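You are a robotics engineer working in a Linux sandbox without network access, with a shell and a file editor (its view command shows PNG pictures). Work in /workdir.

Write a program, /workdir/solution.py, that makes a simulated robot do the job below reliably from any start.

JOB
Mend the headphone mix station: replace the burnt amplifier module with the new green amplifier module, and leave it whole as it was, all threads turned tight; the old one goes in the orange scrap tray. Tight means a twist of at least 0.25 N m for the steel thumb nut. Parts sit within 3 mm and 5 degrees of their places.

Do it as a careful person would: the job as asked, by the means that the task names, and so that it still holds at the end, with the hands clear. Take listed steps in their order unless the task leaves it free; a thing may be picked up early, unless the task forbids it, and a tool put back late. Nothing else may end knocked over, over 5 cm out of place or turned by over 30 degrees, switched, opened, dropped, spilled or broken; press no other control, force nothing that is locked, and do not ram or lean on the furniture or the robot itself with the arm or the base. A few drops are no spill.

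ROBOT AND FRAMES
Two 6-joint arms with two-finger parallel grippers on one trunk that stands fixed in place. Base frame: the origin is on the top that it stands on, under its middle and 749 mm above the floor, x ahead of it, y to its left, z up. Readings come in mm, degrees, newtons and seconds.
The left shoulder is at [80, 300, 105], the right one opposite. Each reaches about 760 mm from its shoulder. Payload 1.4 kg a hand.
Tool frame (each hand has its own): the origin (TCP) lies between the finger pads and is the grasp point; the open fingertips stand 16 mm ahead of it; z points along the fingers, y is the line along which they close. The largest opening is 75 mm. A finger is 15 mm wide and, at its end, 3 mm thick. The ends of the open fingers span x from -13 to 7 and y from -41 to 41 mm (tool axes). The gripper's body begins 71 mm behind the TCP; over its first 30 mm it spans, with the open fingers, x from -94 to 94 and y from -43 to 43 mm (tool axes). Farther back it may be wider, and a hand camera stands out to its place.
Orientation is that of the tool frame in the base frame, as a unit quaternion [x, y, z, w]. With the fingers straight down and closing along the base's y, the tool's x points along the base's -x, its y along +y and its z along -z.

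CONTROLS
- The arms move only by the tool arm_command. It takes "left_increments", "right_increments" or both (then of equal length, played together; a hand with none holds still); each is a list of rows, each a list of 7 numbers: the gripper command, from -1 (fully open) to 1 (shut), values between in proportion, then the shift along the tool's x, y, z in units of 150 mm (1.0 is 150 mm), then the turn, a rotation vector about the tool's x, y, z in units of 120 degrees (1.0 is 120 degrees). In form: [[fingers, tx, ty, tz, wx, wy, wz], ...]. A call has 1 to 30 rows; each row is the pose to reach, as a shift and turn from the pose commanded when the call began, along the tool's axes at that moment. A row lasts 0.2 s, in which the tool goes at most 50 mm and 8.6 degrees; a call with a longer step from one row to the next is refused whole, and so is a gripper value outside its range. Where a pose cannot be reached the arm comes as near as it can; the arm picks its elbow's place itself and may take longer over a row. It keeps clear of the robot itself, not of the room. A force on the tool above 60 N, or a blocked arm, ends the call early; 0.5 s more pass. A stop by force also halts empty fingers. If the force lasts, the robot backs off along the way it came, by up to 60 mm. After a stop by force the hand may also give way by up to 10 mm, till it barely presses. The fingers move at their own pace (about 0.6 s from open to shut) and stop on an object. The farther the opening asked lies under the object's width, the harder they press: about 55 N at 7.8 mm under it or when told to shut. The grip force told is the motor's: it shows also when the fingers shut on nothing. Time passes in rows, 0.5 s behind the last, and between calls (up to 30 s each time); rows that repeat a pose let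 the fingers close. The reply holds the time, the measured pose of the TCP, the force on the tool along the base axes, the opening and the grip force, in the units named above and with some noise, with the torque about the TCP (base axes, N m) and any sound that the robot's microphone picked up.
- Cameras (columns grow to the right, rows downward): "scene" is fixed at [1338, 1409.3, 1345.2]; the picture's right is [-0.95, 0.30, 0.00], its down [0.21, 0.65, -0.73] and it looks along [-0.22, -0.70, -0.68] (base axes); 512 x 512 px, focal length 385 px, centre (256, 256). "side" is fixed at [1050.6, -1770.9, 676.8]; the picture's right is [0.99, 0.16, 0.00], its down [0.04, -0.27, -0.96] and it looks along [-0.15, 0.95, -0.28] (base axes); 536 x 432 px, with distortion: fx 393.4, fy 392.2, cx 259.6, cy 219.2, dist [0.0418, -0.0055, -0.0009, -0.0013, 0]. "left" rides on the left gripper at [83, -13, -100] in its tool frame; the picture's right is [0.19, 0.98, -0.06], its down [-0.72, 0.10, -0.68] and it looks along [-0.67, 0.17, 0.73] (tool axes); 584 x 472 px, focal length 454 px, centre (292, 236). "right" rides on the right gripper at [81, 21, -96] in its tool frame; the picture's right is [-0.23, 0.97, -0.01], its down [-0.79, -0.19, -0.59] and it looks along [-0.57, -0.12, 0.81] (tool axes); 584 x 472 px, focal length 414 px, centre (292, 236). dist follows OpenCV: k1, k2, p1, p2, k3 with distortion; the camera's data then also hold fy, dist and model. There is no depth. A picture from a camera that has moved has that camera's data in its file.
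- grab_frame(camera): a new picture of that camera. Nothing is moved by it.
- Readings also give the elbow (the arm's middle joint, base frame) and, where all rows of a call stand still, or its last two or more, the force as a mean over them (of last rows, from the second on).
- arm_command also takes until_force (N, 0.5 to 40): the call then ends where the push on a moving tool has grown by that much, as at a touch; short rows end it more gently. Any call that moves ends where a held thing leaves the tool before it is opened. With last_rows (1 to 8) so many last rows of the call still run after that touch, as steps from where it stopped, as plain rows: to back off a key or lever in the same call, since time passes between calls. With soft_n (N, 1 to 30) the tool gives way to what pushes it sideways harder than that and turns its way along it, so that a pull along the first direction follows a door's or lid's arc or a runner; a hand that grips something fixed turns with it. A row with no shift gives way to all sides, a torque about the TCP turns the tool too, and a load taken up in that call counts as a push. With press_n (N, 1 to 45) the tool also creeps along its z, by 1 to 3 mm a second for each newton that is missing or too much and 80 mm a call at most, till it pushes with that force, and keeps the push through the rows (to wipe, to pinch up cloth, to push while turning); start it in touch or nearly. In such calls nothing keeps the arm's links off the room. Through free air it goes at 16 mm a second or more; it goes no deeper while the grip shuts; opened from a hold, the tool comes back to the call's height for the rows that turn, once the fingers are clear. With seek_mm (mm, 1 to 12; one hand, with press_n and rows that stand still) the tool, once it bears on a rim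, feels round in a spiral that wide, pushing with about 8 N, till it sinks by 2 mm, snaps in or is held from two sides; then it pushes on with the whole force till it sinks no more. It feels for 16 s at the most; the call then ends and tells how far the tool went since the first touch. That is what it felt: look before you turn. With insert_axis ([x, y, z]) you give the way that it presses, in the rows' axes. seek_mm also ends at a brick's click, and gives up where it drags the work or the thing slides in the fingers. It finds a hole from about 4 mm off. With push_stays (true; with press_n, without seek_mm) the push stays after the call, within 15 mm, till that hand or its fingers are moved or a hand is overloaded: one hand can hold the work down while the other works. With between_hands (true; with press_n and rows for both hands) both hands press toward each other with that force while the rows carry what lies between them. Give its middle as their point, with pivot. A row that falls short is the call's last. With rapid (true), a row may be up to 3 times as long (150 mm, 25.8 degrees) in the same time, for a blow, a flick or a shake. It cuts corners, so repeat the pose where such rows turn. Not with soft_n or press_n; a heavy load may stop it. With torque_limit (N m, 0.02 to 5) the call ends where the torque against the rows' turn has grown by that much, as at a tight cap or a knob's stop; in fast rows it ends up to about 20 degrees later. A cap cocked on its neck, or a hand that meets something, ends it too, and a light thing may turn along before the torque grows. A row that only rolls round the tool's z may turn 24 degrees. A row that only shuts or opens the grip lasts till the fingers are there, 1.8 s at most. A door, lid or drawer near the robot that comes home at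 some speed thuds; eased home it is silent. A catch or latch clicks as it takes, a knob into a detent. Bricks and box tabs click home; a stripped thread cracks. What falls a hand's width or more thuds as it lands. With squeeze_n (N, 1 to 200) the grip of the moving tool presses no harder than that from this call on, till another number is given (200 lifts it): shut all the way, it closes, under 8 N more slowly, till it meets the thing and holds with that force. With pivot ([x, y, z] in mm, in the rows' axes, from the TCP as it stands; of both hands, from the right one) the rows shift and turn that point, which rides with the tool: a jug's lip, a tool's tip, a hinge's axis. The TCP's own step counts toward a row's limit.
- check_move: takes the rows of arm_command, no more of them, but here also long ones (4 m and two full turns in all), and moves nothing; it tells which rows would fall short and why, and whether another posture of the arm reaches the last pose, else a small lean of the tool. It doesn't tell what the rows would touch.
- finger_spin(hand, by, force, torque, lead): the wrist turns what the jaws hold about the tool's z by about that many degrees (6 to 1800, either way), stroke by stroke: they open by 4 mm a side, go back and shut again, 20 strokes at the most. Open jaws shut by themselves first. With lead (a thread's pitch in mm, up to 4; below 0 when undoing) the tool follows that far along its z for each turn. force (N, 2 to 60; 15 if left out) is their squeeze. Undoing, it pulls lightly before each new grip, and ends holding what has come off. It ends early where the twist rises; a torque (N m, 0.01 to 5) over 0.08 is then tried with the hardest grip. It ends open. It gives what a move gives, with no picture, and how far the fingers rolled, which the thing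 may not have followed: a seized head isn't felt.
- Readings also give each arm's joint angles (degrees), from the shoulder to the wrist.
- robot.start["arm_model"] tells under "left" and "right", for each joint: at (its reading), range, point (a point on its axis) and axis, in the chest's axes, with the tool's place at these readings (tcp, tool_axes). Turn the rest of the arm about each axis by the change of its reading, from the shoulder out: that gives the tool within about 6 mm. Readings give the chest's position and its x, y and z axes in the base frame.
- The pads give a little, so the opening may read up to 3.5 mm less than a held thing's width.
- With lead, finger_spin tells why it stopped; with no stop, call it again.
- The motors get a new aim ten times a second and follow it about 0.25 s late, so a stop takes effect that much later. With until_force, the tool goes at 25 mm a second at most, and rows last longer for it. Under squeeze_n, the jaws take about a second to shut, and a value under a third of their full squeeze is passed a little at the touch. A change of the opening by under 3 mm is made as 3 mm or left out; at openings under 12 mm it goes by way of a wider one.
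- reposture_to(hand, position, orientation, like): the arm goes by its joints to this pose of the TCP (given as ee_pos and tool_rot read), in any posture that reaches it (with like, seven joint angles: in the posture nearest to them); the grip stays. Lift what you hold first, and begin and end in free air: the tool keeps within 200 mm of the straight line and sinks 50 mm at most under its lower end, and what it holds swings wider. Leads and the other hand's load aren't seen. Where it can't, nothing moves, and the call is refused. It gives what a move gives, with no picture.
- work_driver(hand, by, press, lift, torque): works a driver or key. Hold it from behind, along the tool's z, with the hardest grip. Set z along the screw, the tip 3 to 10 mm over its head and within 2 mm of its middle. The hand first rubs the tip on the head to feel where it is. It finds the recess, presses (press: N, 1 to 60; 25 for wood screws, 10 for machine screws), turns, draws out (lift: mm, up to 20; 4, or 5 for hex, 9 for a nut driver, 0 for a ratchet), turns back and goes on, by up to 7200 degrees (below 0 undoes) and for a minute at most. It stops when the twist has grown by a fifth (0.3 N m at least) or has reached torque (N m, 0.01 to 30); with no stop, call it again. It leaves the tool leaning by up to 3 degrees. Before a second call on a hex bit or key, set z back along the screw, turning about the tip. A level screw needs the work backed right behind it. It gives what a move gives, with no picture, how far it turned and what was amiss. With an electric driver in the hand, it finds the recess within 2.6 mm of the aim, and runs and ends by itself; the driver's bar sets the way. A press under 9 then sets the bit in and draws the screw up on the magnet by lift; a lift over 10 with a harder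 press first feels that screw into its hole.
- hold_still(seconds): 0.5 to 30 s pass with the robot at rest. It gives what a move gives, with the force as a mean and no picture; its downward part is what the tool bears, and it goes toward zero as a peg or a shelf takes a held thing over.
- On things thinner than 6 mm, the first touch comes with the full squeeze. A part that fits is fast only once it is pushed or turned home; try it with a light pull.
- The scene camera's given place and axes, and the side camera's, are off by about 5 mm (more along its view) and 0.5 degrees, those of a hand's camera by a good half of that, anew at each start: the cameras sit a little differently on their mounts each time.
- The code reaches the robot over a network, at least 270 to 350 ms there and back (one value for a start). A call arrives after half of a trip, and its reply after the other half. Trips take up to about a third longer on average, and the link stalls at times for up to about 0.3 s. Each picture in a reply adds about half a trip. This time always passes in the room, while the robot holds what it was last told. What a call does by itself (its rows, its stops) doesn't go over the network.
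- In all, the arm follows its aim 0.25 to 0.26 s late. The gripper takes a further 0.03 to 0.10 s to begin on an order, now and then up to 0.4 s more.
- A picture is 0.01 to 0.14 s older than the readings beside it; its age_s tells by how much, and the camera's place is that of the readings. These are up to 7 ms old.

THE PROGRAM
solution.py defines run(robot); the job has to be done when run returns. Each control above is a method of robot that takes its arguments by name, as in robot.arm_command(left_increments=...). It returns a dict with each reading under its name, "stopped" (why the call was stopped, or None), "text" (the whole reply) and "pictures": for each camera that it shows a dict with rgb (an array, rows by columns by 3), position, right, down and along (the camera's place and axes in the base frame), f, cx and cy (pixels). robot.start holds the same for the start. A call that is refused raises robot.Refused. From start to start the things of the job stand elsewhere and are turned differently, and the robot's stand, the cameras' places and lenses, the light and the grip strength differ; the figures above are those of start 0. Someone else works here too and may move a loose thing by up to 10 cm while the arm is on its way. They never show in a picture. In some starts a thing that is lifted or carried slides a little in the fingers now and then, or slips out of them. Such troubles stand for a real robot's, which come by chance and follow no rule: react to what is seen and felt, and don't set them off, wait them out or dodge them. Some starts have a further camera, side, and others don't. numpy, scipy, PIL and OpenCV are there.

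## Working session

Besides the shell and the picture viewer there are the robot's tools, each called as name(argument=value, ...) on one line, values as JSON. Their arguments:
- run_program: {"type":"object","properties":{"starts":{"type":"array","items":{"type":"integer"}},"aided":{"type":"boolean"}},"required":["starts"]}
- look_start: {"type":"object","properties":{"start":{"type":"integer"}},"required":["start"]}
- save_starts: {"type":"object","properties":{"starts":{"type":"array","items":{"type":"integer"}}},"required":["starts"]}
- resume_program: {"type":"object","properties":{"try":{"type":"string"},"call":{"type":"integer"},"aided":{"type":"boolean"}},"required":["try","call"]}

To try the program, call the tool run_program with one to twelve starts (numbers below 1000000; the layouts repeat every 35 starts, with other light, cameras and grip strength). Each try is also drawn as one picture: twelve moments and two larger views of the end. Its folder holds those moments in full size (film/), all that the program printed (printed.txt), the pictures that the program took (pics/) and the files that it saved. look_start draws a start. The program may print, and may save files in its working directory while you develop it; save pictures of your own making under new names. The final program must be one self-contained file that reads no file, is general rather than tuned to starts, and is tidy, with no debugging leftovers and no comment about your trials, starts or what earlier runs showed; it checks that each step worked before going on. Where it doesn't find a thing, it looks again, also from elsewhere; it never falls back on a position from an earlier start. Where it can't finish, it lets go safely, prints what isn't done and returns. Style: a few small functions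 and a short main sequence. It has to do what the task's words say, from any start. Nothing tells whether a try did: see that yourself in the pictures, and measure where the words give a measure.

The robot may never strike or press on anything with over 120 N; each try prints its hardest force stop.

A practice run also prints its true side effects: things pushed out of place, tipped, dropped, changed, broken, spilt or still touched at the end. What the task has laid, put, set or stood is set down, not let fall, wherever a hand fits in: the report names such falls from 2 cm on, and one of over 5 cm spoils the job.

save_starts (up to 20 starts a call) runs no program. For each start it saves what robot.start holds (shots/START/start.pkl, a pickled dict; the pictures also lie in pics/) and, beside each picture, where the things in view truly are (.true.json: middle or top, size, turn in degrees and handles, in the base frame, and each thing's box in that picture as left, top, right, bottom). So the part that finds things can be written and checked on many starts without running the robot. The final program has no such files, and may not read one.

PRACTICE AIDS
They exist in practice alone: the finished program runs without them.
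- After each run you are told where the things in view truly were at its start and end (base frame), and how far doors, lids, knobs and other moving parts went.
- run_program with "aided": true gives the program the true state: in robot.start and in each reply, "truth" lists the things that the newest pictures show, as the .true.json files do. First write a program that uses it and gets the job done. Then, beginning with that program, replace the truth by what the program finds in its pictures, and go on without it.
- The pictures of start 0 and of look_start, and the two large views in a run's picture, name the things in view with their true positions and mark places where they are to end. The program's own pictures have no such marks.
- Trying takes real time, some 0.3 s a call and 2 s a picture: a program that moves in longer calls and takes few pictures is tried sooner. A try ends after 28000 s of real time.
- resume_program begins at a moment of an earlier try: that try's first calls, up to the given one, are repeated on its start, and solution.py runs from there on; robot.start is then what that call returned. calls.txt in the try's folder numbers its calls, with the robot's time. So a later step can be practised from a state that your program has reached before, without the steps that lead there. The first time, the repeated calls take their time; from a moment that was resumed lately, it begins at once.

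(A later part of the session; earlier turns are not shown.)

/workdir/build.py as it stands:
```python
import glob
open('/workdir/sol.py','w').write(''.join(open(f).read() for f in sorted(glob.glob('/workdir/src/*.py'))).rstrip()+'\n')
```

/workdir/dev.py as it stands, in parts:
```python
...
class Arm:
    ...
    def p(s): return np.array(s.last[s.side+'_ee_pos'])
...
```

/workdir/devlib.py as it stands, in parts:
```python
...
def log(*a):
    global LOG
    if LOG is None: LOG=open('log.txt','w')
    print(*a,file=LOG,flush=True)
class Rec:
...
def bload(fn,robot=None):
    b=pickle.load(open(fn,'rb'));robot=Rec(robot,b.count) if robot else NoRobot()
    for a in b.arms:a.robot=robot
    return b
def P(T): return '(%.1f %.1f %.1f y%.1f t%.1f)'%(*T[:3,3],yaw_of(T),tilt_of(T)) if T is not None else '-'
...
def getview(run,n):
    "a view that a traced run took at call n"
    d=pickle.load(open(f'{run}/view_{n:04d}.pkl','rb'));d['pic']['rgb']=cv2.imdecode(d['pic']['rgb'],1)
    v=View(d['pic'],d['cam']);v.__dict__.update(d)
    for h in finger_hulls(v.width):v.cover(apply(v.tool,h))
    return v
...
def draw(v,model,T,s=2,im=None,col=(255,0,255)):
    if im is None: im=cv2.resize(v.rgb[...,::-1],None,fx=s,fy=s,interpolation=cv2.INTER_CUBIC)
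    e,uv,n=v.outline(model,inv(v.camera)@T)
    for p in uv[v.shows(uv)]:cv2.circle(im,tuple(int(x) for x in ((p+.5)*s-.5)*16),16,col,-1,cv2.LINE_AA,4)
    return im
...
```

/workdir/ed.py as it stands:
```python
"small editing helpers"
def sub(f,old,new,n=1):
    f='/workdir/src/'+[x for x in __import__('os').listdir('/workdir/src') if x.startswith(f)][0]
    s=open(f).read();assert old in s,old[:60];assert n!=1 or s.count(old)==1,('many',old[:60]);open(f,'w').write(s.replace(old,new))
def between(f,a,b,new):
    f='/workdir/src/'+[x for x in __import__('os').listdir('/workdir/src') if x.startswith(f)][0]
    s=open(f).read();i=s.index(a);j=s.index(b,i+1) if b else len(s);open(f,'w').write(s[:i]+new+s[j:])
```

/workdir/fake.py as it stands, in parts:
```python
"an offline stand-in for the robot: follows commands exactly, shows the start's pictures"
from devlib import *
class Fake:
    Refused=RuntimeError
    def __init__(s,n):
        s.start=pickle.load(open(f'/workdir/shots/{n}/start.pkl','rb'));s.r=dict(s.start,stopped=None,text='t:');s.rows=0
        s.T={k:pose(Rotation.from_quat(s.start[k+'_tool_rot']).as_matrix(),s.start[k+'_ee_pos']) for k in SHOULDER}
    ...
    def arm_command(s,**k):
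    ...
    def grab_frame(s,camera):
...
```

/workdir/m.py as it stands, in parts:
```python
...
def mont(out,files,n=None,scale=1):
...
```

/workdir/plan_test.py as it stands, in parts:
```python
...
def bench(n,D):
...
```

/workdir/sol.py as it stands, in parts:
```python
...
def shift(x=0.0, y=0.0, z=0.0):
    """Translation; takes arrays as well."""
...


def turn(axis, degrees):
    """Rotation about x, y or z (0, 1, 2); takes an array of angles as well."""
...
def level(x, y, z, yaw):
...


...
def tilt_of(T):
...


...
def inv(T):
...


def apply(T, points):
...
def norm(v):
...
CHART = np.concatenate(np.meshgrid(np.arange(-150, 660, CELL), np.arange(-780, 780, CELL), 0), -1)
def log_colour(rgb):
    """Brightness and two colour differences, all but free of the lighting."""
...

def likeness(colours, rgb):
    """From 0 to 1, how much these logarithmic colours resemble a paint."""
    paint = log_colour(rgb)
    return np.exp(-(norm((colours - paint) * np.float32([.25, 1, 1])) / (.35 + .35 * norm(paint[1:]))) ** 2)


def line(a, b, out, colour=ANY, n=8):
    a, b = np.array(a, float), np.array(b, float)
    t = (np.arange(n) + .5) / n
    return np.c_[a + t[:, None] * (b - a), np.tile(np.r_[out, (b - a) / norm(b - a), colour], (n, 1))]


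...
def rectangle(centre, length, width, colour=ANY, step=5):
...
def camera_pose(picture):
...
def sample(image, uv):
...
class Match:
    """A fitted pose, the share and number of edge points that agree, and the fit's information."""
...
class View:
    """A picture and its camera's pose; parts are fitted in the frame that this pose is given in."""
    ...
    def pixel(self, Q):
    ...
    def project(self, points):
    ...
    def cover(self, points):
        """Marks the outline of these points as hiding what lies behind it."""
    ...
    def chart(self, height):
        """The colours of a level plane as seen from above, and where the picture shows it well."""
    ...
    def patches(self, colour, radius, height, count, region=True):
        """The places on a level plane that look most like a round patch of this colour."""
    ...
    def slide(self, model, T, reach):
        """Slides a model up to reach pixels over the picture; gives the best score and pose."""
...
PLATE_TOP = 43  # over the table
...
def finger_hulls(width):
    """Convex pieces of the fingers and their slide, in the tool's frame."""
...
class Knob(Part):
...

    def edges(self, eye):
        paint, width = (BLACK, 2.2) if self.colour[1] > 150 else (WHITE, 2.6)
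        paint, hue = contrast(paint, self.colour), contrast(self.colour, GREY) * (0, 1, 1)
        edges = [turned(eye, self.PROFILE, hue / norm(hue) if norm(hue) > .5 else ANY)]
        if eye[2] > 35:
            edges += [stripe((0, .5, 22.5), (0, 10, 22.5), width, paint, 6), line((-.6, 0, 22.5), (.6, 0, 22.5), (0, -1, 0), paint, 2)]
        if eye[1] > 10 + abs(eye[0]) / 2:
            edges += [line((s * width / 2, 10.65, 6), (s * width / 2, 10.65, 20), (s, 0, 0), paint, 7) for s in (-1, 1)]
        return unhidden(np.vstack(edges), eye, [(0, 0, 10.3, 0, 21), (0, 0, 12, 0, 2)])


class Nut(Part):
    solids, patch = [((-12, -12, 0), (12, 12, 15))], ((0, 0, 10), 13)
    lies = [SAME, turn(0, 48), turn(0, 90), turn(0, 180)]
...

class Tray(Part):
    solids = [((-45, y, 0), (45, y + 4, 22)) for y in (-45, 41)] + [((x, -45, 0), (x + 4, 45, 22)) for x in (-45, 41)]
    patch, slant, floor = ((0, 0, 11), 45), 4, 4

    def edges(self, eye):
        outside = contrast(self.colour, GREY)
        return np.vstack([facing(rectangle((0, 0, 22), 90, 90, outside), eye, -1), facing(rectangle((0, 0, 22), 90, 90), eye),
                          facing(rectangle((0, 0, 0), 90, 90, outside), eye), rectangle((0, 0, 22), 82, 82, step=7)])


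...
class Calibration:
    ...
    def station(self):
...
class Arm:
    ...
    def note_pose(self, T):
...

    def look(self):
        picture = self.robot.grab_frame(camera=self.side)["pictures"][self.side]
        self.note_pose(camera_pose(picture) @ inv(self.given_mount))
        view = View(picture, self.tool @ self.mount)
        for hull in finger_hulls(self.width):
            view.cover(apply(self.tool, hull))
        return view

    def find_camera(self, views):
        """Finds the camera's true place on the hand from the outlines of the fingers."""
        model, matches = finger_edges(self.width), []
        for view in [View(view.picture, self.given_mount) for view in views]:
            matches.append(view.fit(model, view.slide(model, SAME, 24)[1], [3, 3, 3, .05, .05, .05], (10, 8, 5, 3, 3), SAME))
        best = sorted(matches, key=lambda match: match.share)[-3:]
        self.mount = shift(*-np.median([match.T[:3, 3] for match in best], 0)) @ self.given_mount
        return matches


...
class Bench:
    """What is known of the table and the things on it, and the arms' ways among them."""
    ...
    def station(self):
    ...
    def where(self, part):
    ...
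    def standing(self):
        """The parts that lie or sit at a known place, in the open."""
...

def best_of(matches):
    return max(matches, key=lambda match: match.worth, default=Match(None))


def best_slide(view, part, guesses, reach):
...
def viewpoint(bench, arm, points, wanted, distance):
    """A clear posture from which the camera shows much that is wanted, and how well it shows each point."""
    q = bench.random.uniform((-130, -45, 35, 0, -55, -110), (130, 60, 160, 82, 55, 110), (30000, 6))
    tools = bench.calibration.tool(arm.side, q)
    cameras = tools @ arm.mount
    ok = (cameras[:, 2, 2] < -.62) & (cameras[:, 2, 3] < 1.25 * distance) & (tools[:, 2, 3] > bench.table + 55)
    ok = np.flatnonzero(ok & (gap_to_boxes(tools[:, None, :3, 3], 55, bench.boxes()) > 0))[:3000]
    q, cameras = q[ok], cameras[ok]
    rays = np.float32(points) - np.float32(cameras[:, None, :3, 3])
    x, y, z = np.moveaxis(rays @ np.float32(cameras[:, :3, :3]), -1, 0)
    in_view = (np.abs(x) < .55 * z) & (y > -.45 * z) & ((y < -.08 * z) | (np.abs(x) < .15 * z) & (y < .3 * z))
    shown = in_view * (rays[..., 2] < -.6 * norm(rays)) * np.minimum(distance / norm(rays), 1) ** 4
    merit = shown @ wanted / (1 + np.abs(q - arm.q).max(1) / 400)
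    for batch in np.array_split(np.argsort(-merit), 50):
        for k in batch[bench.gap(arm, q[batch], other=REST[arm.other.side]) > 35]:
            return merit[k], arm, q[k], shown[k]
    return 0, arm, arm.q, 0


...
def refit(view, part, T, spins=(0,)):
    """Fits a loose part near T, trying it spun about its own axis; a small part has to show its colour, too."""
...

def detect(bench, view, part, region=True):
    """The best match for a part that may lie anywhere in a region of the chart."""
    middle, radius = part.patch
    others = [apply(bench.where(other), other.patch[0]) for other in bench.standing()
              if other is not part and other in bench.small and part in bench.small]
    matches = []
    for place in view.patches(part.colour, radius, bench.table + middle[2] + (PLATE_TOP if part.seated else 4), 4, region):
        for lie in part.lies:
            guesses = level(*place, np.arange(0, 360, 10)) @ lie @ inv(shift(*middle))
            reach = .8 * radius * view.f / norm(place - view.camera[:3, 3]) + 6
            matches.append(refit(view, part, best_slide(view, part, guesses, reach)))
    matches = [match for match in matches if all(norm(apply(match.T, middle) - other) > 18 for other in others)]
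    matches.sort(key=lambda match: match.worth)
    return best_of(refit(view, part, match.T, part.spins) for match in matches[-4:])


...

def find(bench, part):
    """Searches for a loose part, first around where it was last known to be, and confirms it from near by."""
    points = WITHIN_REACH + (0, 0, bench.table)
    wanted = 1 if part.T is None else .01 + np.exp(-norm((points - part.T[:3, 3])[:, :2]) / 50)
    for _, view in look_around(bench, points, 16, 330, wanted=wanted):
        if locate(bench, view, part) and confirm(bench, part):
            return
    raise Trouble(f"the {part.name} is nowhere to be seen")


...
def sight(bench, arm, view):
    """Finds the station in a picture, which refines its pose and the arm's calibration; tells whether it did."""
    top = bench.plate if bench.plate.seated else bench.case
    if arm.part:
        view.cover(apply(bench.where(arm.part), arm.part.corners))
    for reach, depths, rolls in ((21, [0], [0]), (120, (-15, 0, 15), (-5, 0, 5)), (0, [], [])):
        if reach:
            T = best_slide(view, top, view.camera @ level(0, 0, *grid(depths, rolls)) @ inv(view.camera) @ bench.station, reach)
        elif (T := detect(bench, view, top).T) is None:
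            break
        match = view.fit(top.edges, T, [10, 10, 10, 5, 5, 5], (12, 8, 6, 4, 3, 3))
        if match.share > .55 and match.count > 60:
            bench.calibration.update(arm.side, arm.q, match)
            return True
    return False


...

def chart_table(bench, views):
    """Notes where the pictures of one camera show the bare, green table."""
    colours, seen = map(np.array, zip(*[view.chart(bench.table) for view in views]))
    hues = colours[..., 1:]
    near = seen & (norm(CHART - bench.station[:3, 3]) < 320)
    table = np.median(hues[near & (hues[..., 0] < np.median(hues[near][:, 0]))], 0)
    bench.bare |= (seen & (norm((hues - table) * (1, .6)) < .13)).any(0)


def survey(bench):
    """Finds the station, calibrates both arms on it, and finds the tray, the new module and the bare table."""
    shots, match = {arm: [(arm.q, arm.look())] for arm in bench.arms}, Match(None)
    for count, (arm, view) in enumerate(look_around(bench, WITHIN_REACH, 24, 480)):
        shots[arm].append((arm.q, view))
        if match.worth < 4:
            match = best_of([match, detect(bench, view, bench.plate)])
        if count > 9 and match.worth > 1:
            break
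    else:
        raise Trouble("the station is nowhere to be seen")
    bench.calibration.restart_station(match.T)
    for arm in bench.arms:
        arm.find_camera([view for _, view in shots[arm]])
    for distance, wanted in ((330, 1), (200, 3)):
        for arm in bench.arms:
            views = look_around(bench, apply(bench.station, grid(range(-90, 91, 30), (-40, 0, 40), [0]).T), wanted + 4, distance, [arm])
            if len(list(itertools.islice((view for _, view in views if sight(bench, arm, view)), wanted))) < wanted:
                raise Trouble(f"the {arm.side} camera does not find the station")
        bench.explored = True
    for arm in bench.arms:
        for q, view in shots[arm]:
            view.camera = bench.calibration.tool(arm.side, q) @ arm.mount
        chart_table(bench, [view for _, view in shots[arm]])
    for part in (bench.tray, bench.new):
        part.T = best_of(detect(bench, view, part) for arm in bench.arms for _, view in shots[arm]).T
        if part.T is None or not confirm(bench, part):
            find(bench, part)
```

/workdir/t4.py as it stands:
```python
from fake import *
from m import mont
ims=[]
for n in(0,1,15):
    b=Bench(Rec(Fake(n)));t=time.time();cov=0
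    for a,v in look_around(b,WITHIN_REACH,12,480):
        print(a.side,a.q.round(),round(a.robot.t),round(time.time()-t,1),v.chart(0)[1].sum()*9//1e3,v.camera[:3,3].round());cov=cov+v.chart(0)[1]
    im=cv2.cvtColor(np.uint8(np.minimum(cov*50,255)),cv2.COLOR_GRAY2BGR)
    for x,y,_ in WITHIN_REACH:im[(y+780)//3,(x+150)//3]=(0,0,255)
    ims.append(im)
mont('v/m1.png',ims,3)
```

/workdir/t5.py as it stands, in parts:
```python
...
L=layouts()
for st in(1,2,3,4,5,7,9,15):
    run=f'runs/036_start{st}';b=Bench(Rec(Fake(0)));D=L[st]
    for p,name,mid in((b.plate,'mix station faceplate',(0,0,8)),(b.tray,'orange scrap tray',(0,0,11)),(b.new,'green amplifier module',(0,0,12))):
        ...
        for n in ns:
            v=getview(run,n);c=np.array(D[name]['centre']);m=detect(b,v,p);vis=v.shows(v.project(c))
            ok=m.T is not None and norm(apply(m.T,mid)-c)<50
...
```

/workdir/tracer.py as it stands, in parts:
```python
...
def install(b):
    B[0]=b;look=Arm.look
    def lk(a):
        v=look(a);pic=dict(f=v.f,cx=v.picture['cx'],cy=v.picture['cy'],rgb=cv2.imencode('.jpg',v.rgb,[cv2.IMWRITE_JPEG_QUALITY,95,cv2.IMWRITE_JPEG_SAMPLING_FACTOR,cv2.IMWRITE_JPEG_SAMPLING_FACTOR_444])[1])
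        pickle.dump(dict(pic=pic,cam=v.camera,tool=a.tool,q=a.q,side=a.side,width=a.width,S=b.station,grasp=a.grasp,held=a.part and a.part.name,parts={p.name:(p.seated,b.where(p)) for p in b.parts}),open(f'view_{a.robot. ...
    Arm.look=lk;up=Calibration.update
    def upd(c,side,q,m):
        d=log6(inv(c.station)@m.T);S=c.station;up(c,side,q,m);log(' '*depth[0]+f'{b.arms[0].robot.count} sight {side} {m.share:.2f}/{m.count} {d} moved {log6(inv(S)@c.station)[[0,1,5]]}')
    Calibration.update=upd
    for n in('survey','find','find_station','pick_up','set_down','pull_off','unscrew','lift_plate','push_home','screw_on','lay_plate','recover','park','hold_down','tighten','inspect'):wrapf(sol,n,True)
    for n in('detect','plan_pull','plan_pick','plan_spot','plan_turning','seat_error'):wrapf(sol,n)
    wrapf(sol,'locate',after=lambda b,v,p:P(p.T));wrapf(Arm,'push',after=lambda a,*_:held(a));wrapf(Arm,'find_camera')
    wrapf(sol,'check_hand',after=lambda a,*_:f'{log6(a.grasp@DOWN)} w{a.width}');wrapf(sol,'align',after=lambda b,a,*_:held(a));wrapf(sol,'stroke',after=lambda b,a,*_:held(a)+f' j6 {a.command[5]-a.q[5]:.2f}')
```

View /workdir/v/m1.png

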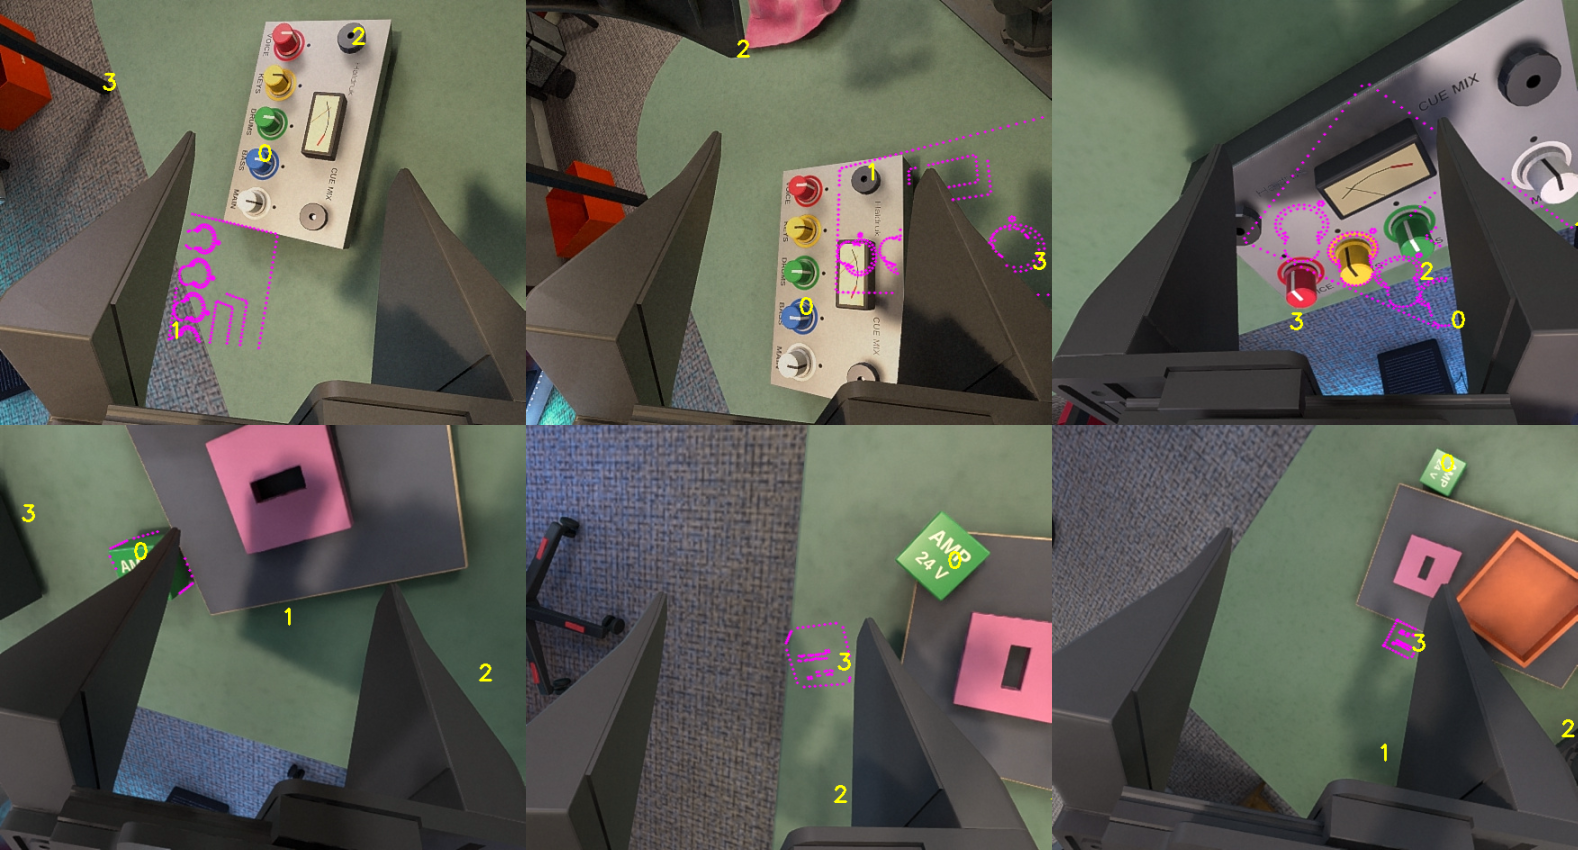

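```bash
cd /workdir && cat > t6.py <<'E'
from fake import *
from m import mont
b=Bench(Rec(Fake(0)));ims=[]
for st,n,p in((5,23,b.plate),(5,11,b.plate),(5,38,b.plate),(7,5,b.plate)):
    v=getview(f'runs/036_start{st}',n)
    for h in(-20,0,20,40,60,80):
        x=v.patches(p.colour,17,h,4)[0];sc,T=max((v.slide(p.edges,T,24) for T in level(*x,np.arange(0,360,10))@inv(shift(*p.patch[0]))),key=lambda f:f[0])
        m=v.fit(p.edges,T,[10,10,10,5,5,5],(12,8,6,4,3,3));print(st,n,h,sc,round(m.share,2),m.count,P(m.T))
E
python t6.py
```

```text
5 23 -20 7281 0.27 140 (361.6 -265.5 1.3 y53.3 t6.9)
5 23 0 7873 0.25 134 (360.9 -248.8 19.3 y51.1 t6.2)
5 23 20 8058 0.26 135 (354.3 -245.2 40.0 y53.3 t11.7)
5 23 40 8730 0.25 131 (349.1 -229.8 45.5 y51.5 t1.4)
5 23 60 9864 0.93 497 (339.1 -218.8 69.2 y56.0 t5.5)
5 23 80 12473 0.93 497 (339.0 -218.8 69.2 y56.0 t5.5)
5 11 -20 6931 0.25 128 (382.8 -277.3 -10.4 y48.2 t5.4)
5 11 0 7028 0.24 116 (371.2 -255.9 10.5 y53.9 t5.7)
5 11 20 7096 0.26 125 (361.3 -251.3 33.3 y52.0 t8.5)
5 11 40 7273 0.3 136 (355.2 -238.0 44.8 y54.0 t10.4)
5 11 60 8393 0.93 381 (335.6 -221.6 72.4 y56.2 t5.8)
5 11 80 10837 0.93 381 (335.6 -221.6 72.4 y56.2 t5.8)
5 38 -20 5082 0.18 89 (348.3 -257.5 -31.2 y49.5 t2.1)
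5 38 0 5205 0.23 113 (332.9 -252.0 3.1 y54.2 t9.7)
5 38 20 5716 0.27 122 (334.1 -247.4 14.8 y54.8 t7.5)
5 38 40 6676 0.25 98 (339.7 -243.2 28.9 y58.0 t10.5)
5 38 60 7628 0.93 308 (336.9 -224.1 70.1 y56.1 t6.1)
5 38 80 7965 0.94 309 (336.9 -224.1 70.1 y56.1 t6.1)
7 5 -20 5793 0.22 106 (322.9 -283.5 -36.5 y86.0 t6.9)
7 5 0 5625 0.15 69 (300.0 -266.4 -0.2 y86.9 t1.6)
7 5 20 5368 0.23 100 (292.8 -260.7 9.5 y82.0 t4.8)
7 5 40 4625 0.21 91 (285.6 -256.1 11.6 y84.7 t4.3)
7 5 60 4316 0.21 83 (262.4 -233.6 37.1 y89.2 t8.4)
7 5 80 3738 0.13 46 (237.6 -208.9 67.1 y75.6 t3.7)
```

```bash
cd /workdir && python - <<'E'
from ed import *
between('b','def likeness','def line(a','''def likeness(colours, rgb):
    """From 0 to 1, how much these logarithmic colours resemble a paint, which glare may make pale."""
    brightness, *hue = log_colour(rgb)
    depth = np.clip(colours[..., 1:] @ hue / norm(hue) ** 2, .35, 1)
    unlike = np.hypot(.2 * (colours[..., 0] - brightness), norm(colours[..., 1:] - depth[..., None] * hue))
    return np.sqrt(depth) * np.exp(-(unlike / (.32 + .15 * norm(hue))) ** 2)


''')
between('c','''    def edges(self, eye):
        edges = [self.letters]''','class Tray','''    def edges(self, eye):
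        edges = [self.letters] * int(eye[2] > 24 + .15 * norm(eye)) + [rectangle((0, 0, 0), 18, 4, step=1.5)] * int(eye[2] < 0)
        for T in turn(2, self.spins):
            x, y, z = apply(T.T, eye)
            for a, b, out, next_face_seen in (((14.7, -13, 23.7), (14.7, 13, 23.7), (1, 0, 1), z > 24),
                                              ((14.7, -13, 6), (14.7, 13, 6), (1, 0, -1), z < 6),
                                              ((14.7, 14.7, 8), (14.7, 14.7, 22.5), (1, 1, 0), y > 15)):
                if x > 15 or next_face_seen:
                    edges.append(line(*apply(T, (a, b, out)), n=4 if x > 15 and next_face_seen else 8))
        return np.vstack(edges)


''')
between('g','    rays = np.float32(points)','    merit =','''    rays = np.float32(points) - np.float32(cameras[:, None, :3, 3])
    view = arm.view(arm.robot.start["pictures"][arm.side])
    room = cv2.distanceTransform(np.pad(1 - view.covered[1:-1, 1:-1], 1), cv2.DIST_L2, 3)
    in_view = np.clip(sample(room, view.pixel(rays @ np.float32(cameras[:, :3, :3]))) / 30 - .5, 0, 1)
    shown = in_view * (rays[..., 2] < -.6 * norm(rays)) * np.minimum(distance / norm(rays), 1) ** 4
''')
between('e','    def look(self)','    def find_camera','''    def view(self, picture):
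        view = View(picture, self.tool @ self.mount)
        for hull in finger_hulls(self.width):
            view.cover(apply(self.tool, hull))
        return view

    def look(self):
        picture = self.robot.grab_frame(camera=self.side)["pictures"][self.side]
        self.note_pose(camera_pose(picture) @ inv(self.given_mount))
        return self.view(picture)

''')
sub('e',"        return matches\n","")
between('g','def detect','def find(bench','''def detect(bench, view, part, heights=(4,), region=True):
    """The best match for a part that lies at one of these heights over the table, in a region of the chart."""
    middle, radius = part.patch
    others = [apply(bench.where(other), other.patch[0]) for other in bench.standing()
              if other is not part and other in bench.small and part in bench.small]
    matches = []
    for height in heights:
        for place in view.patches(part.colour, radius, bench.table + height + middle[2], 1 + 3 // len(heights), region):
            reach = .8 * radius * view.f / norm(place - view.camera[:3, 3]) + 6
            for lie in part.lies:
                guesses = level(*place, np.arange(0, 360, 10)) @ lie @ inv(shift(*middle))
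                matches.append(refit(view, part, best_slide(view, part, guesses, reach)))
    matches = [match for match in matches if all(norm(apply(match.T, middle) - other) > 18 for other in others)]
    matches.sort(key=lambda match: match.worth)
    return best_of(refit(view, part, match.T, part.spins) for match in matches[-5:])


def locate(bench, view, part):
    """Looks for a loose part, first where it should lie; tells whether it was found."""
    match = Match(None) if part.T is None else refit(view, part, view.slide(part.edges, part.T, 36)[1], part.spins)
    if match.share < .8 or tilt_of(match.T) > 30:
        match = best_of([match, detect(bench, view, part, region=bench.top)])
    if match.worth > 1.3:
        part.T = match.T
    return match.worth > 1.3


''')
sub('g',"elif (T := detect(bench, view, top).T) is None","elif (T := detect(bench, view, top, STATION_HEIGHTS).T) is None")
sub('g',"detect(bench, view, bench.plate)])","detect(bench, view, bench.plate, STATION_HEIGHTS)])")
sub('g',"\n\ndef best_of","STATION_HEIGHTS = PLATE_TOP + np.arange(-40, 41, 20)  # as an arm sees them before it is calibrated\n\n\ndef best_of")
between('g','def chart_table','def survey','''def chart_table(bench, views):
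    """Notes where the pictures of one camera show the bare, green table."""
    colours, seen = map(np.array, zip(*[view.chart(bench.table) for view in views]))
    hues = colours[..., 1:]
    near = seen & (norm(CHART - bench.station[:3, 3]) < 320)
    table = np.median(hues[near & (hues[..., 0] < np.median(hues[near][:, 0]))], 0)
    bare = np.uint8(seen & (norm((hues - table) * (1, .6)) < .13))
    bench.bare |= np.any([cv2.morphologyEx(mask, cv2.MORPH_OPEN, np.ones((5, 5))) for mask in bare], 0)
    bench.top = cv2.morphologyEx(np.uint8(bench.bare), cv2.MORPH_CLOSE, np.ones((91, 91)), borderValue=0) | bench.bare


''')
sub('g',"best_of(detect(bench, view, part) for arm","best_of(detect(bench, view, part, region=bench.top) for arm")
E
python build.py; sed -i "s/m=detect(b,v,p);vis/m=detect(b,v,p,STATION_HEIGHTS if p.seated else (4,));vis/; s/for st in(1,2,3,4,5,7,9,15)/for st in(4,5,15)/" t5.py; python t5.py; sed -i "s/for n in('detect',/for n in(/; s/;wrapf(Arm,'find_camera')//" tracer.py; python t4.py | head -3
```

```text
4 faceplate 5:8.2 14:7.8 25:8.7 34:9.2 38:6.6 41:7.7 43:7.4 45:6.4 48:7.6 50:6.7 52:MISS | false 2.1 cpu 1.0
4 scrap tray 5:3.2 7:4.0 12:4.5 14:0.4 25:1.3t9 28:5.1 55:5.1 | false 0.3 cpu 0.2
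4 new module 7:3.3 12:0.6t92 14:3.3t165y! 48:0.9t56y! 50:2.0t50y! 57:2.8y! | false 1.9 cpu 0.8
5 faceplate 11:8.3 21:7.8 23:9.7 38:7.7 47:7.7 59:MISS | false -0.7 cpu 0.9
5 scrap tray 13:3.6 15:4.0 33:4.7 40:3.7 45:4.1 66:3.9 69:3.3 | false 2.1 cpu 0.3
5 new module 15:2.9t90y! 33:3.1t174y! 40:4.3t88y! 45:2.1t165 66:3.9t178y! 69:3.6 | false 2.2 cpu 0.8
15 faceplate 5:MISS 12:9.0 21:5.0 28:8.4 30:7.2 33:8.4 36:7.9 38:7.3 43:5.2 45:7.3 47:6.6 | false -0.0 cpu 0.9
15 scrap tray 5:MISS 10:4.4 23:4.3 51:4.3 | false 2.1 cpu 0.2
15 new module 5:MISS 23:2.2t77 51:3.1 53:3.8 | false 2.0 cpu 0.7
195.356
right [ 15.   0.  93.  65. -52.  93.] 7 0.2 253.0 [318. -94. 406.]
right [-10. -34. 111.  82. -23.  54.] 11 0.4 215.0 [ 160. -184.  328.]
right [-53. -29. 117.  80.  -2.  81.] 15 0.6 157.0 [ 263. -356.  270.]
```

run_program(starts=[1,5,36,13,23])

```text
start 1: the program ran to its end; ended at 211 s after 66 calls; force stops 0; side effects: none; picture: runs/037_start1/film.png
truly, at the start (base frame, mm): mix station case middle [301.0, -195.0, 21.0], turned -93.0 degrees; mix station faceplate middle [301.0, -195.0, 44.0], turned -93.0 degrees; green amplifier module middle [22.0, -535.0, 7.0], turned 157.0 degrees; steel thumb nut middle [330.0, -283.0, 43.0], turned -93.0 degrees; blue level knob middle [267.0, -235.0, 48.0], turned -93.0 degrees; white level knob middle [264.0, -277.0, 48.0], turned -93.0 degrees; orange scrap tray top [206.0, -527.0, 5.0], turned 15.0 degrees; pink polishing cloth middle [292.0, 290.0, 10.0], its own corners [[275.0, 401.0, -7.0], [298.0, 308.0, -7.0], [385.0, 237.0, -7.0], [196.0, 269.0, -7.0]], 32% lying open; care kit leaflet middle [631.0, 195.0, 227.0], turned -86.0 degrees; mix station leaflet middle [657.0, -246.0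, 227.0], turned -88.0 degrees; orange scrap tray middle [206.0, -527.0, 12.0], turned 15.0 degrees; grey spares board middle [146.0, -541.0, 0.0], turned -84.0 degrees
truly, at the end (base frame, mm): mix station case middle [301.0, -195.0, 21.0], turned -93.0 degrees; mix station faceplate middle [301.0, -195.0, 44.0], turned -93.0 degrees; green amplifier module middle [22.0, -535.0, 7.0], turned 157.0 degrees; steel thumb nut middle [340.0, -112.0, 43.0], turned -93.0 degrees; steel thumb nut middle [330.0, -283.0, 43.0], turned -93.0 degrees; red level knob middle [274.0, -110.0, 48.0], turned -93.0 degrees; yellow level knob middle [272.0, -152.0, 48.0], turned -93.0 degrees; green level knob middle [269.0, -194.0, 48.0], turned -93.0 degrees; blue level knob middle [267.0, -235.0, 48.0], turned -93.0 degrees; white level knob middle [264.0, -277.0, 48.0], turned -93.0 degrees; orange scrap tray top [206.0, -527.0, 5.0], turned 15.0 degrees; grey spares board middle [146.0, -541.0, 0.0], turned -84.0 degrees; orange scrap tray middle [206.0, -527.0, 12.0], turned 15.0 degrees; pink polishing cloth middle [292.0, 290.0, 10.0], its own corners [[275.0, 401.0, -7.0], [298.0, 308.0, -7.0], [385.0, 237.0, -7.0], [196.0, 269.0, -7.0]], 32% lying open; care kit leaflet middle [631.0, 195.0, 227.0], turned -86.0 degrees
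(304.0 -199.2 37.0 y-93.7 t0.0) (200.9 -536.7 6.0 y15.3 t2.2) (22.6 -544.9 8.8 y158.3 t39.9)

start 5: the program ran to its end; ended at 211 s after 63 calls; force stops 0; side effects: none; picture: runs/037_start5/film.png
truly, at the start (base frame, mm): mix station case middle [339.0, -200.0, 26.0], turned 58.0 degrees; mix station faceplate middle [339.0, -200.0, 49.0], turned 58.0 degrees; green amplifier module middle [424.0, 338.0, 9.0], turned -111.0 degrees; steel thumb nut middle [264.0, -255.0, 48.0], turned 58.0 degrees; steel thumb nut middle [356.0, -110.0, 48.0], turned 58.0 degrees; red level knob middle [321.0, -288.0, 53.0], turned 58.0 degrees; yellow level knob middle [343.0, -253.0, 53.0], turned 58.0 degrees; green level knob middle [366.0, -217.0, 53.0], turned 58.0 degrees; blue level knob middle [388.0, -182.0, 53.0], turned 58.0 degrees; white level knob middle [411.0, -146.0, 53.0], turned 58.0 degrees; orange scrap tray top [295.0, 280.0, 10.0], turned -109.0 degrees; orange scrap tray middle [295.0, 280.0, 17.0], turned -109.0 degrees; grey spares board middle [313.0, 250.0, 5.0], turned 87.0 degrees; pink polishing cloth middle [216.0, -587.0, 15.0], its own corners [[234.0, -697.0, -2.0], [210.0, -605.0, -2.0], [122.0, -536.0, -2.0], [312.0, -565.0, -2.0]], 32% lying open; blue album cassette middle [362.0, -281.0, -266.0], turned -175.0 degrees; blue album cassette middle [365.0, -324.0, -266.0], turned -177.0 degrees
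truly, at the end (base frame, mm): mix station case middle [339.0, -200.0, 26.0], turned 58.0 degrees; mix station faceplate middle [339.0, -200.0, 49.0], turned 58.0 degrees; green amplifier module middle [424.0, 338.0, 9.0], turned -111.0 degrees; steel thumb nut middle [264.0, -255.0, 48.0], turned 58.0 degrees; steel thumb nut middle [356.0, -110.0, 48.0], turned 58.0 degrees; red level knob middle [321.0, -288.0, 53.0], turned 58.0 degrees; yellow level knob middle [343.0, -253.0, 53.0], turned 58.0 degrees; green level knob middle [366.0, -217.0, 53.0], turned 58.0 degrees; blue level knob middle [388.0, -182.0, 53.0], turned 58.0 degrees; white level knob middle [411.0, -146.0, 53.0], turned 58.0 degrees; orange scrap tray top [295.0, 280.0, 10.0], turned -109.0 degrees; orange scrap tray middle [295.0, 280.0, 17.0], turned -109.0 degrees; grey spares board middle [313.0, 250.0, 5.0], turned 87.0 degrees; pink polishing cloth middle [216.0, -587.0, 15.0], its own corners [[234.0, -697.0, -2.0], [210.0, -605.0, -2.0], [122.0, -536.0, -2.0], [312.0, -565.0, -2.0]], 32% lying open; yellow kids t-shirt middle [57.0, 526.0, 29.0], its own corners (two of the hem, then the upper outer ends) [[136.0, 537.0, -1.0], [65.0, 522.0, -2.0], [0.0, 620.0, -2.0], [118.0, 454.0, -2.0]], the middle of its top edge [-28.0, 542.0, 2.0], 20% lying open; black stylus scale middle [364.0, 238.0, -290.0], turned 100.0 degrees
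(341.0 -190.2 47.9 y59.3 t0.0) (279.4 289.4 9.1 y72.7 t1.2) (404.2 354.2 -0.9 y-109.7 t2.3)

start 36: the program ran to its end; ended at 169 s after 55 calls; force stops 0; side effects: none; picture: runs/037_start36/film.png
truly, at the start (base frame, mm): mix station case middle [301.0, -195.0, 21.0], turned -93.0 degrees; mix station faceplate middle [301.0, -195.0, 44.0], turned -93.0 degrees; green amplifier module middle [14.0, -528.0, 7.0], turned -22.0 degrees; steel thumb nut middle [340.0, -112.0, 43.0], turned -93.0 degrees; steel thumb nut middle [330.0, -283.0, 43.0], turned -93.0 degrees; red level knob middle [274.0, -110.0, 48.0], turned -93.0 degrees; yellow level knob middle [272.0, -152.0, 48.0], turned -93.0 degrees; green level knob middle [269.0, -194.0, 48.0], turned -93.0 degrees; blue level knob middle [267.0, -235.0, 48.0], turned -93.0 degrees; white level knob middle [264.0, -277.0, 48.0], turned -93.0 degrees; orange scrap tray top [206.0, -527.0, 5.0], turned 15.0 degrees; pink polishing cloth middle [292.0, 290.0, 10.0], its own corners [[275.0, 401.0, -7.0], [298.0, 308.0, -7.0], [385.0, 237.0, -7.0], [196.0, 269.0, -7.0]], 32% lying open; care kit leaflet middle [631.0, 195.0, 227.0], turned -86.0 degrees; mix station leaflet middle [657.0, -246.0, 227.0], turned -88.0 degrees; orange scrap tray middle [206.0, -527.0, 12.0], turned 15.0 degrees; grey spares board middle [146.0, -541.0, 0.0], turned -84.0 degrees
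truly, at the end (base frame, mm): mix station case middle [301.0, -195.0, 21.0], turned -93.0 degrees; mix station faceplate middle [301.0, -195.0, 44.0], turned -93.0 degrees; green amplifier module middle [14.0, -528.0, 7.0], turned -22.0 degrees; steel thumb nut middle [340.0, -112.0, 43.0], turned -93.0 degrees; steel thumb nut middle [330.0, -283.0, 43.0], turned -93.0 degrees; red level knob middle [274.0, -110.0, 48.0], turned -93.0 degrees; yellow level knob middle [272.0, -152.0, 48.0], turned -93.0 degrees; green level knob middle [269.0, -194.0, 48.0], turned -93.0 degrees; blue level knob middle [267.0, -235.0, 48.0], turned -93.0 degrees; white level knob middle [264.0, -277.0, 48.0], turned -93.0 degrees; orange scrap tray top [206.0, -527.0, 5.0], turned 15.0 degrees; grey spares board middle [146.0, -541.0, 0.0], turned -84.0 degrees; orange scrap tray middle [206.0, -527.0, 12.0], turned 15.0 degrees; pink polishing cloth middle [292.0, 290.0, 10.0], its own corners [[275.0, 401.0, -7.0], [298.0, 308.0, -7.0], [385.0, 237.0, -7.0], [196.0, 269.0, -7.0]], 32% lying open; white fan box inner wall middle [113.0, -559.0, -173.0], turned to 0.0 degrees (shut 90.0, open 0.0); white fan box front wall middle [164.0, -556.0, -173.0], turned to -0.0 degrees (shut 90.0, open 0.0)
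truly, parts that move: white fan box front wall turns from 90 (shut) to 0 (open) degrees: -0 at the start, -0 to -0 on the way, -0 at the end; white fan box inner wall turns from 90 (shut) to 0 (open) degrees: 0 at the start, 0 to 0 on the way, 0 at the end; white fan box right front ear turns from 90 (shut) to 0 (open) degrees: -0 at the start, -0 to -0 on the way, -0 at the end
(302.6 -197.7 38.7 y-93.9 t0.0) (202.5 -536.1 7.7 y15.0 t2.2) (20.0 -537.9 19.1 y-18.4 t89.0)

start 13: the program ran to its end; ended at 183 s after 56 calls; force stops 0; side effects: none; picture: runs/037_start13/film.png
truly, at the start (base frame, mm): mix station case middle [169.0, 25.0, 22.0], turned 93.0 degrees; mix station faceplate middle [169.0, 25.0, 45.0], turned 93.0 degrees; steel thumb nut middle [140.0, -63.0, 44.0], turned 93.0 degrees; red level knob middle [206.0, -58.0, 49.0], turned 93.0 degrees; orange scrap tray top [255.0, 286.0, 6.0], turned 17.0 degrees; grey spares board middle [287.0, 277.0, 1.0], turned 69.0 degrees; orange scrap tray middle [255.0, 286.0, 13.0], turned 17.0 degrees; white fan box inner wall middle [312.0, 265.0, -172.0], turned to 0.0 degrees (shut 90.0, open 0.0); black stylus scale middle [290.0, 242.0, -294.0], turned 91.0 degrees
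truly, at the end (base frame, mm): mix station case middle [169.0, 25.0, 22.0], turned 93.0 degrees; mix station faceplate middle [169.0, 25.0, 45.0], turned 93.0 degrees; green amplifier module middle [332.0, 313.0, 14.0], turned 40.0 degrees; steel thumb nut middle [140.0, -63.0, 44.0], turned 93.0 degrees; red level knob middle [206.0, -58.0, 49.0], turned 93.0 degrees; orange scrap tray top [255.0, 286.0, 6.0], turned 17.0 degrees; grey spares board middle [287.0, 277.0, 1.0], turned 69.0 degrees; orange scrap tray middle [255.0, 286.0, 13.0], turned 17.0 degrees; white fan box inner wall middle [312.0, 265.0, -172.0], turned to 0.0 degrees (shut 90.0, open 0.0); pink polishing cloth middle [12.0, -549.0, 11.0], its own corners [[12.0, -661.0, -6.0], [3.0, -566.0, -6.0], [-73.0, -483.0, -6.0], [110.0, -542.0, -6.0]], 32% lying open; black stylus scale middle [290.0, 242.0, -294.0], turned 91.0 degrees; yellow kids t-shirt middle [34.0, 575.0, 25.0], its own corners (two of the hem, then the upper outer ends) [[113.0, 573.0, -6.0], [41.0, 570.0, -6.0], [-7.0, 677.0, -6.0], [82.0, 494.0, -6.0]], the middle of its top edge [-47.0, 604.0, -2.0], 20% lying open; walnut record brush middle [280.0, 117.0, -289.0], turned 81.0 degrees; folded yellow t-shirt middle [174.0, 473.0, -275.0]
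truly, parts that move: white fan box inner wall turns from 90 (shut) to 0 (open) degrees: 0 at the start, 0 to 0 on the way, 0 at the end
(177.7 31.2 39.9 y95.0 t0.0) (250.3 298.3 -4.7 y18.0 t0.3) (329.3 327.7 3.9 y41.1 t1.2)

start 23: the program ran to its end; ended at 210 s after 61 calls; force stops 0; side effects: none; picture: runs/037_start23/film.png
truly, at the start (base frame, mm): mix station case middle [247.0, -193.0, 27.0], turned -103.0 degrees; mix station faceplate middle [247.0, -193.0, 50.0], turned -103.0 degrees; green amplifier module middle [53.0, -606.0, 10.0], turned 91.0 degrees; steel thumb nut middle [299.0, -117.0, 49.0], turned -103.0 degrees; steel thumb nut middle [262.0, -285.0, 49.0], turned -103.0 degrees; red level knob middle [234.0, -104.0, 54.0], turned -103.0 degrees; yellow level knob middle [225.0, -145.0, 54.0], turned -103.0 degrees; green level knob middle [216.0, -186.0, 54.0], turned -103.0 degrees; blue level knob middle [207.0, -227.0, 54.0], turned -103.0 degrees; white level knob middle [198.0, -268.0, 54.0], turned -103.0 degrees; orange scrap tray top [268.0, -525.0, 11.0], turned 159.0 degrees; pink polishing cloth middle [253.0, 304.0, 16.0], its own corners [[230.0, 414.0, -1.0], [258.0, 323.0, -1.0], [349.0, 257.0, -1.0], [158.0, 278.0, -1.0]], 32% lying open; care kit leaflet middle [597.0, 228.0, 233.0], turned -83.0 degrees; mix station leaflet middle [643.0, -215.0, 233.0], turned -84.0 degrees; orange scrap tray middle [268.0, -525.0, 18.0], turned 159.0 degrees; grey spares board middle [183.0, -539.0, 6.0], turned -88.0 degrees
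truly, at the end (base frame, mm): mix station case middle [247.0, -193.0, 27.0], turned -103.0 degrees; mix station faceplate middle [247.0, -193.0, 50.0], turned -103.0 degrees; green amplifier module middle [53.0, -606.0, 10.0], turned 91.0 degrees; steel thumb nut middle [299.0, -117.0, 49.0], turned -103.0 degrees; steel thumb nut middle [262.0, -285.0, 49.0], turned -103.0 degrees; red level knob middle [234.0, -104.0, 54.0], turned -103.0 degrees; yellow level knob middle [225.0, -145.0, 54.0], turned -103.0 degrees; green level knob middle [216.0, -186.0, 54.0], turned -103.0 degrees; blue level knob middle [207.0, -227.0, 54.0], turned -103.0 degrees; white level knob middle [198.0, -268.0, 54.0], turned -103.0 degrees; orange scrap tray top [268.0, -525.0, 11.0], turned 159.0 degrees; grey spares board middle [183.0, -539.0, 6.0], turned -88.0 degrees; pink polishing cloth middle [253.0, 304.0, 16.0], its own corners [[230.0, 414.0, -1.0], [258.0, 323.0, -1.0], [349.0, 257.0, -1.0], [158.0, 278.0, -1.0]], 32% lying open; orange scrap tray middle [268.0, -525.0, 18.0], turned 159.0 degrees; care kit leaflet middle [597.0, 228.0, 233.0], turned -83.0 degrees
(234.2 -203.7 44.9 y-105.1 t0.0) (238.8 -537.6 -5.3 y66.0 t0.7) (22.4 -608.9 6.3 y89.4 t21.9)
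```

```bash
cd /workdir && cat > t7.py <<'E'
from devlib import *
from m import mont
import re
ims=[];i2=[]
for st in(1,5,36,13,23):
    run=f'runs/037_start{st}';b=bload(run+'/ck_survey.pkl')
    im=cv2.cvtColor(np.uint8(b.top*80+b.bare*150),cv2.COLOR_GRAY2BGR)
    for p in(b.plate,b.tray,b.new):cv2.polylines(im,[cv2.convexHull(np.int32((apply(b.where(p),p.corners)[:,:2]+(150,780))/3))],True,(0,0,255))
    ims.append(im)
    n=int([l for l in open(run+'/log.txt') if 'locate' in l and 'tray' in l][-1].split()[0]);v=getview(run,n)
    i2.append(cv2.resize(cv2.getRectSubPix(draw(v,b.tray.edges,b.tray.T,1),(330,330),tuple(v.project(b.tray.T[:3,3]))),(300,300)))
mont('v/m1.png',[np.vstack([cv2.resize(a,(300,578)),c]) for a,c in zip(ims,i2)],5)
E
python t7.py; grep -h "sight\|locate" runs/037_start23/log.txt runs/037_start5/log.txt
```

```text
 40 sight left 0.83/411 [ 1.41 -7.47 -2.87  0.47  2.28 -0.79] moved [12.87 -8.02 -0.3 ]
 43 sight right 0.81/413 [ 0.7  -1.76  0.2   2.09  0.69 -1.53] moved [ 4.27 -9.16 -2.21]
 46 sight left 0.89/426 [-0.34  2.04  3.08  0.09 -0.57  0.08] moved [ 1.53 -0.09  0.58]
 48 sight left 0.87/321 [ 1.06  2.1  -0.88  0.41  0.35  0.25] moved [2.   0.41 0.5 ]
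 50 sight left 0.87/258 [-2.65  1.88 -1.06 -0.06  0.18  0.25] moved [-0.11 -0.29  0.18]
 53 sight right 0.84/264 [-6.94 -1.76 -3.99  0.64  0.89 -0.23] moved [ 5.14 -5.23 -0.38]
 55 sight right 0.84/272 [ 1.02  4.46  0.52  0.55 -0.02 -0.54] moved [0.91 0.9  0.31]
 57 sight right 0.88/353 [-2.67 -0.37  0.11 -0.35  0.42  0.07] moved [-0.77 -0.62 -0.14]
 59 locate   scrap tray = True (238.8 -537.6 -5.3 y66.0 t0.7) 
 61 locate   new module = True (22.4 -608.9 6.3 y89.4 t21.9) 
 39 sight left 0.94/428 [ 12.02  -2.92 -15.64  -5.49   1.73   0.32] moved [20.25 17.6   1.81]
 42 sight right 0.89/442 [13.99 -5.14 -0.88  1.38 -0.37  2.19] moved [ 11.43 -10.59   2.23]
 46 sight left 0.97/307 [-5.12  0.18  7.53 -2.07  1.52 -0.21] moved [ 2.49  2.73 -0.64]
 48 sight left 0.90/389 [ 0.47  1.1   3.06 -0.36  0.32  0.31] moved [-0.47  2.04 -0.26]
 50 sight left 0.85/255 [ 3.09 -2.25 -0.99  0.21  0.38  0.01] moved [1.44 1.25 0.02]
 54 sight right 0.90/291 [-0.86 -3.98  2.31  0.25 -0.23  0.43] moved [ 5.55 -4.18  0.67]
 56 sight right 0.74/320 [ 1.24 -1.44 -0.44 -0.41 -0.52 -0.35] moved [-0.9   0.78 -0.14]
 58 sight right 0.82/362 [-0.51 -1.04 -0.33 -0.19 -0.1  -0.23] moved [ 0.32 -0.13 -0.  ]
 61 locate   scrap tray = True (279.4 289.4 9.1 y72.7 t1.2) 
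 63 locate   new module = True (404.2 354.2 -0.9 y-109.7 t2.3) 
```

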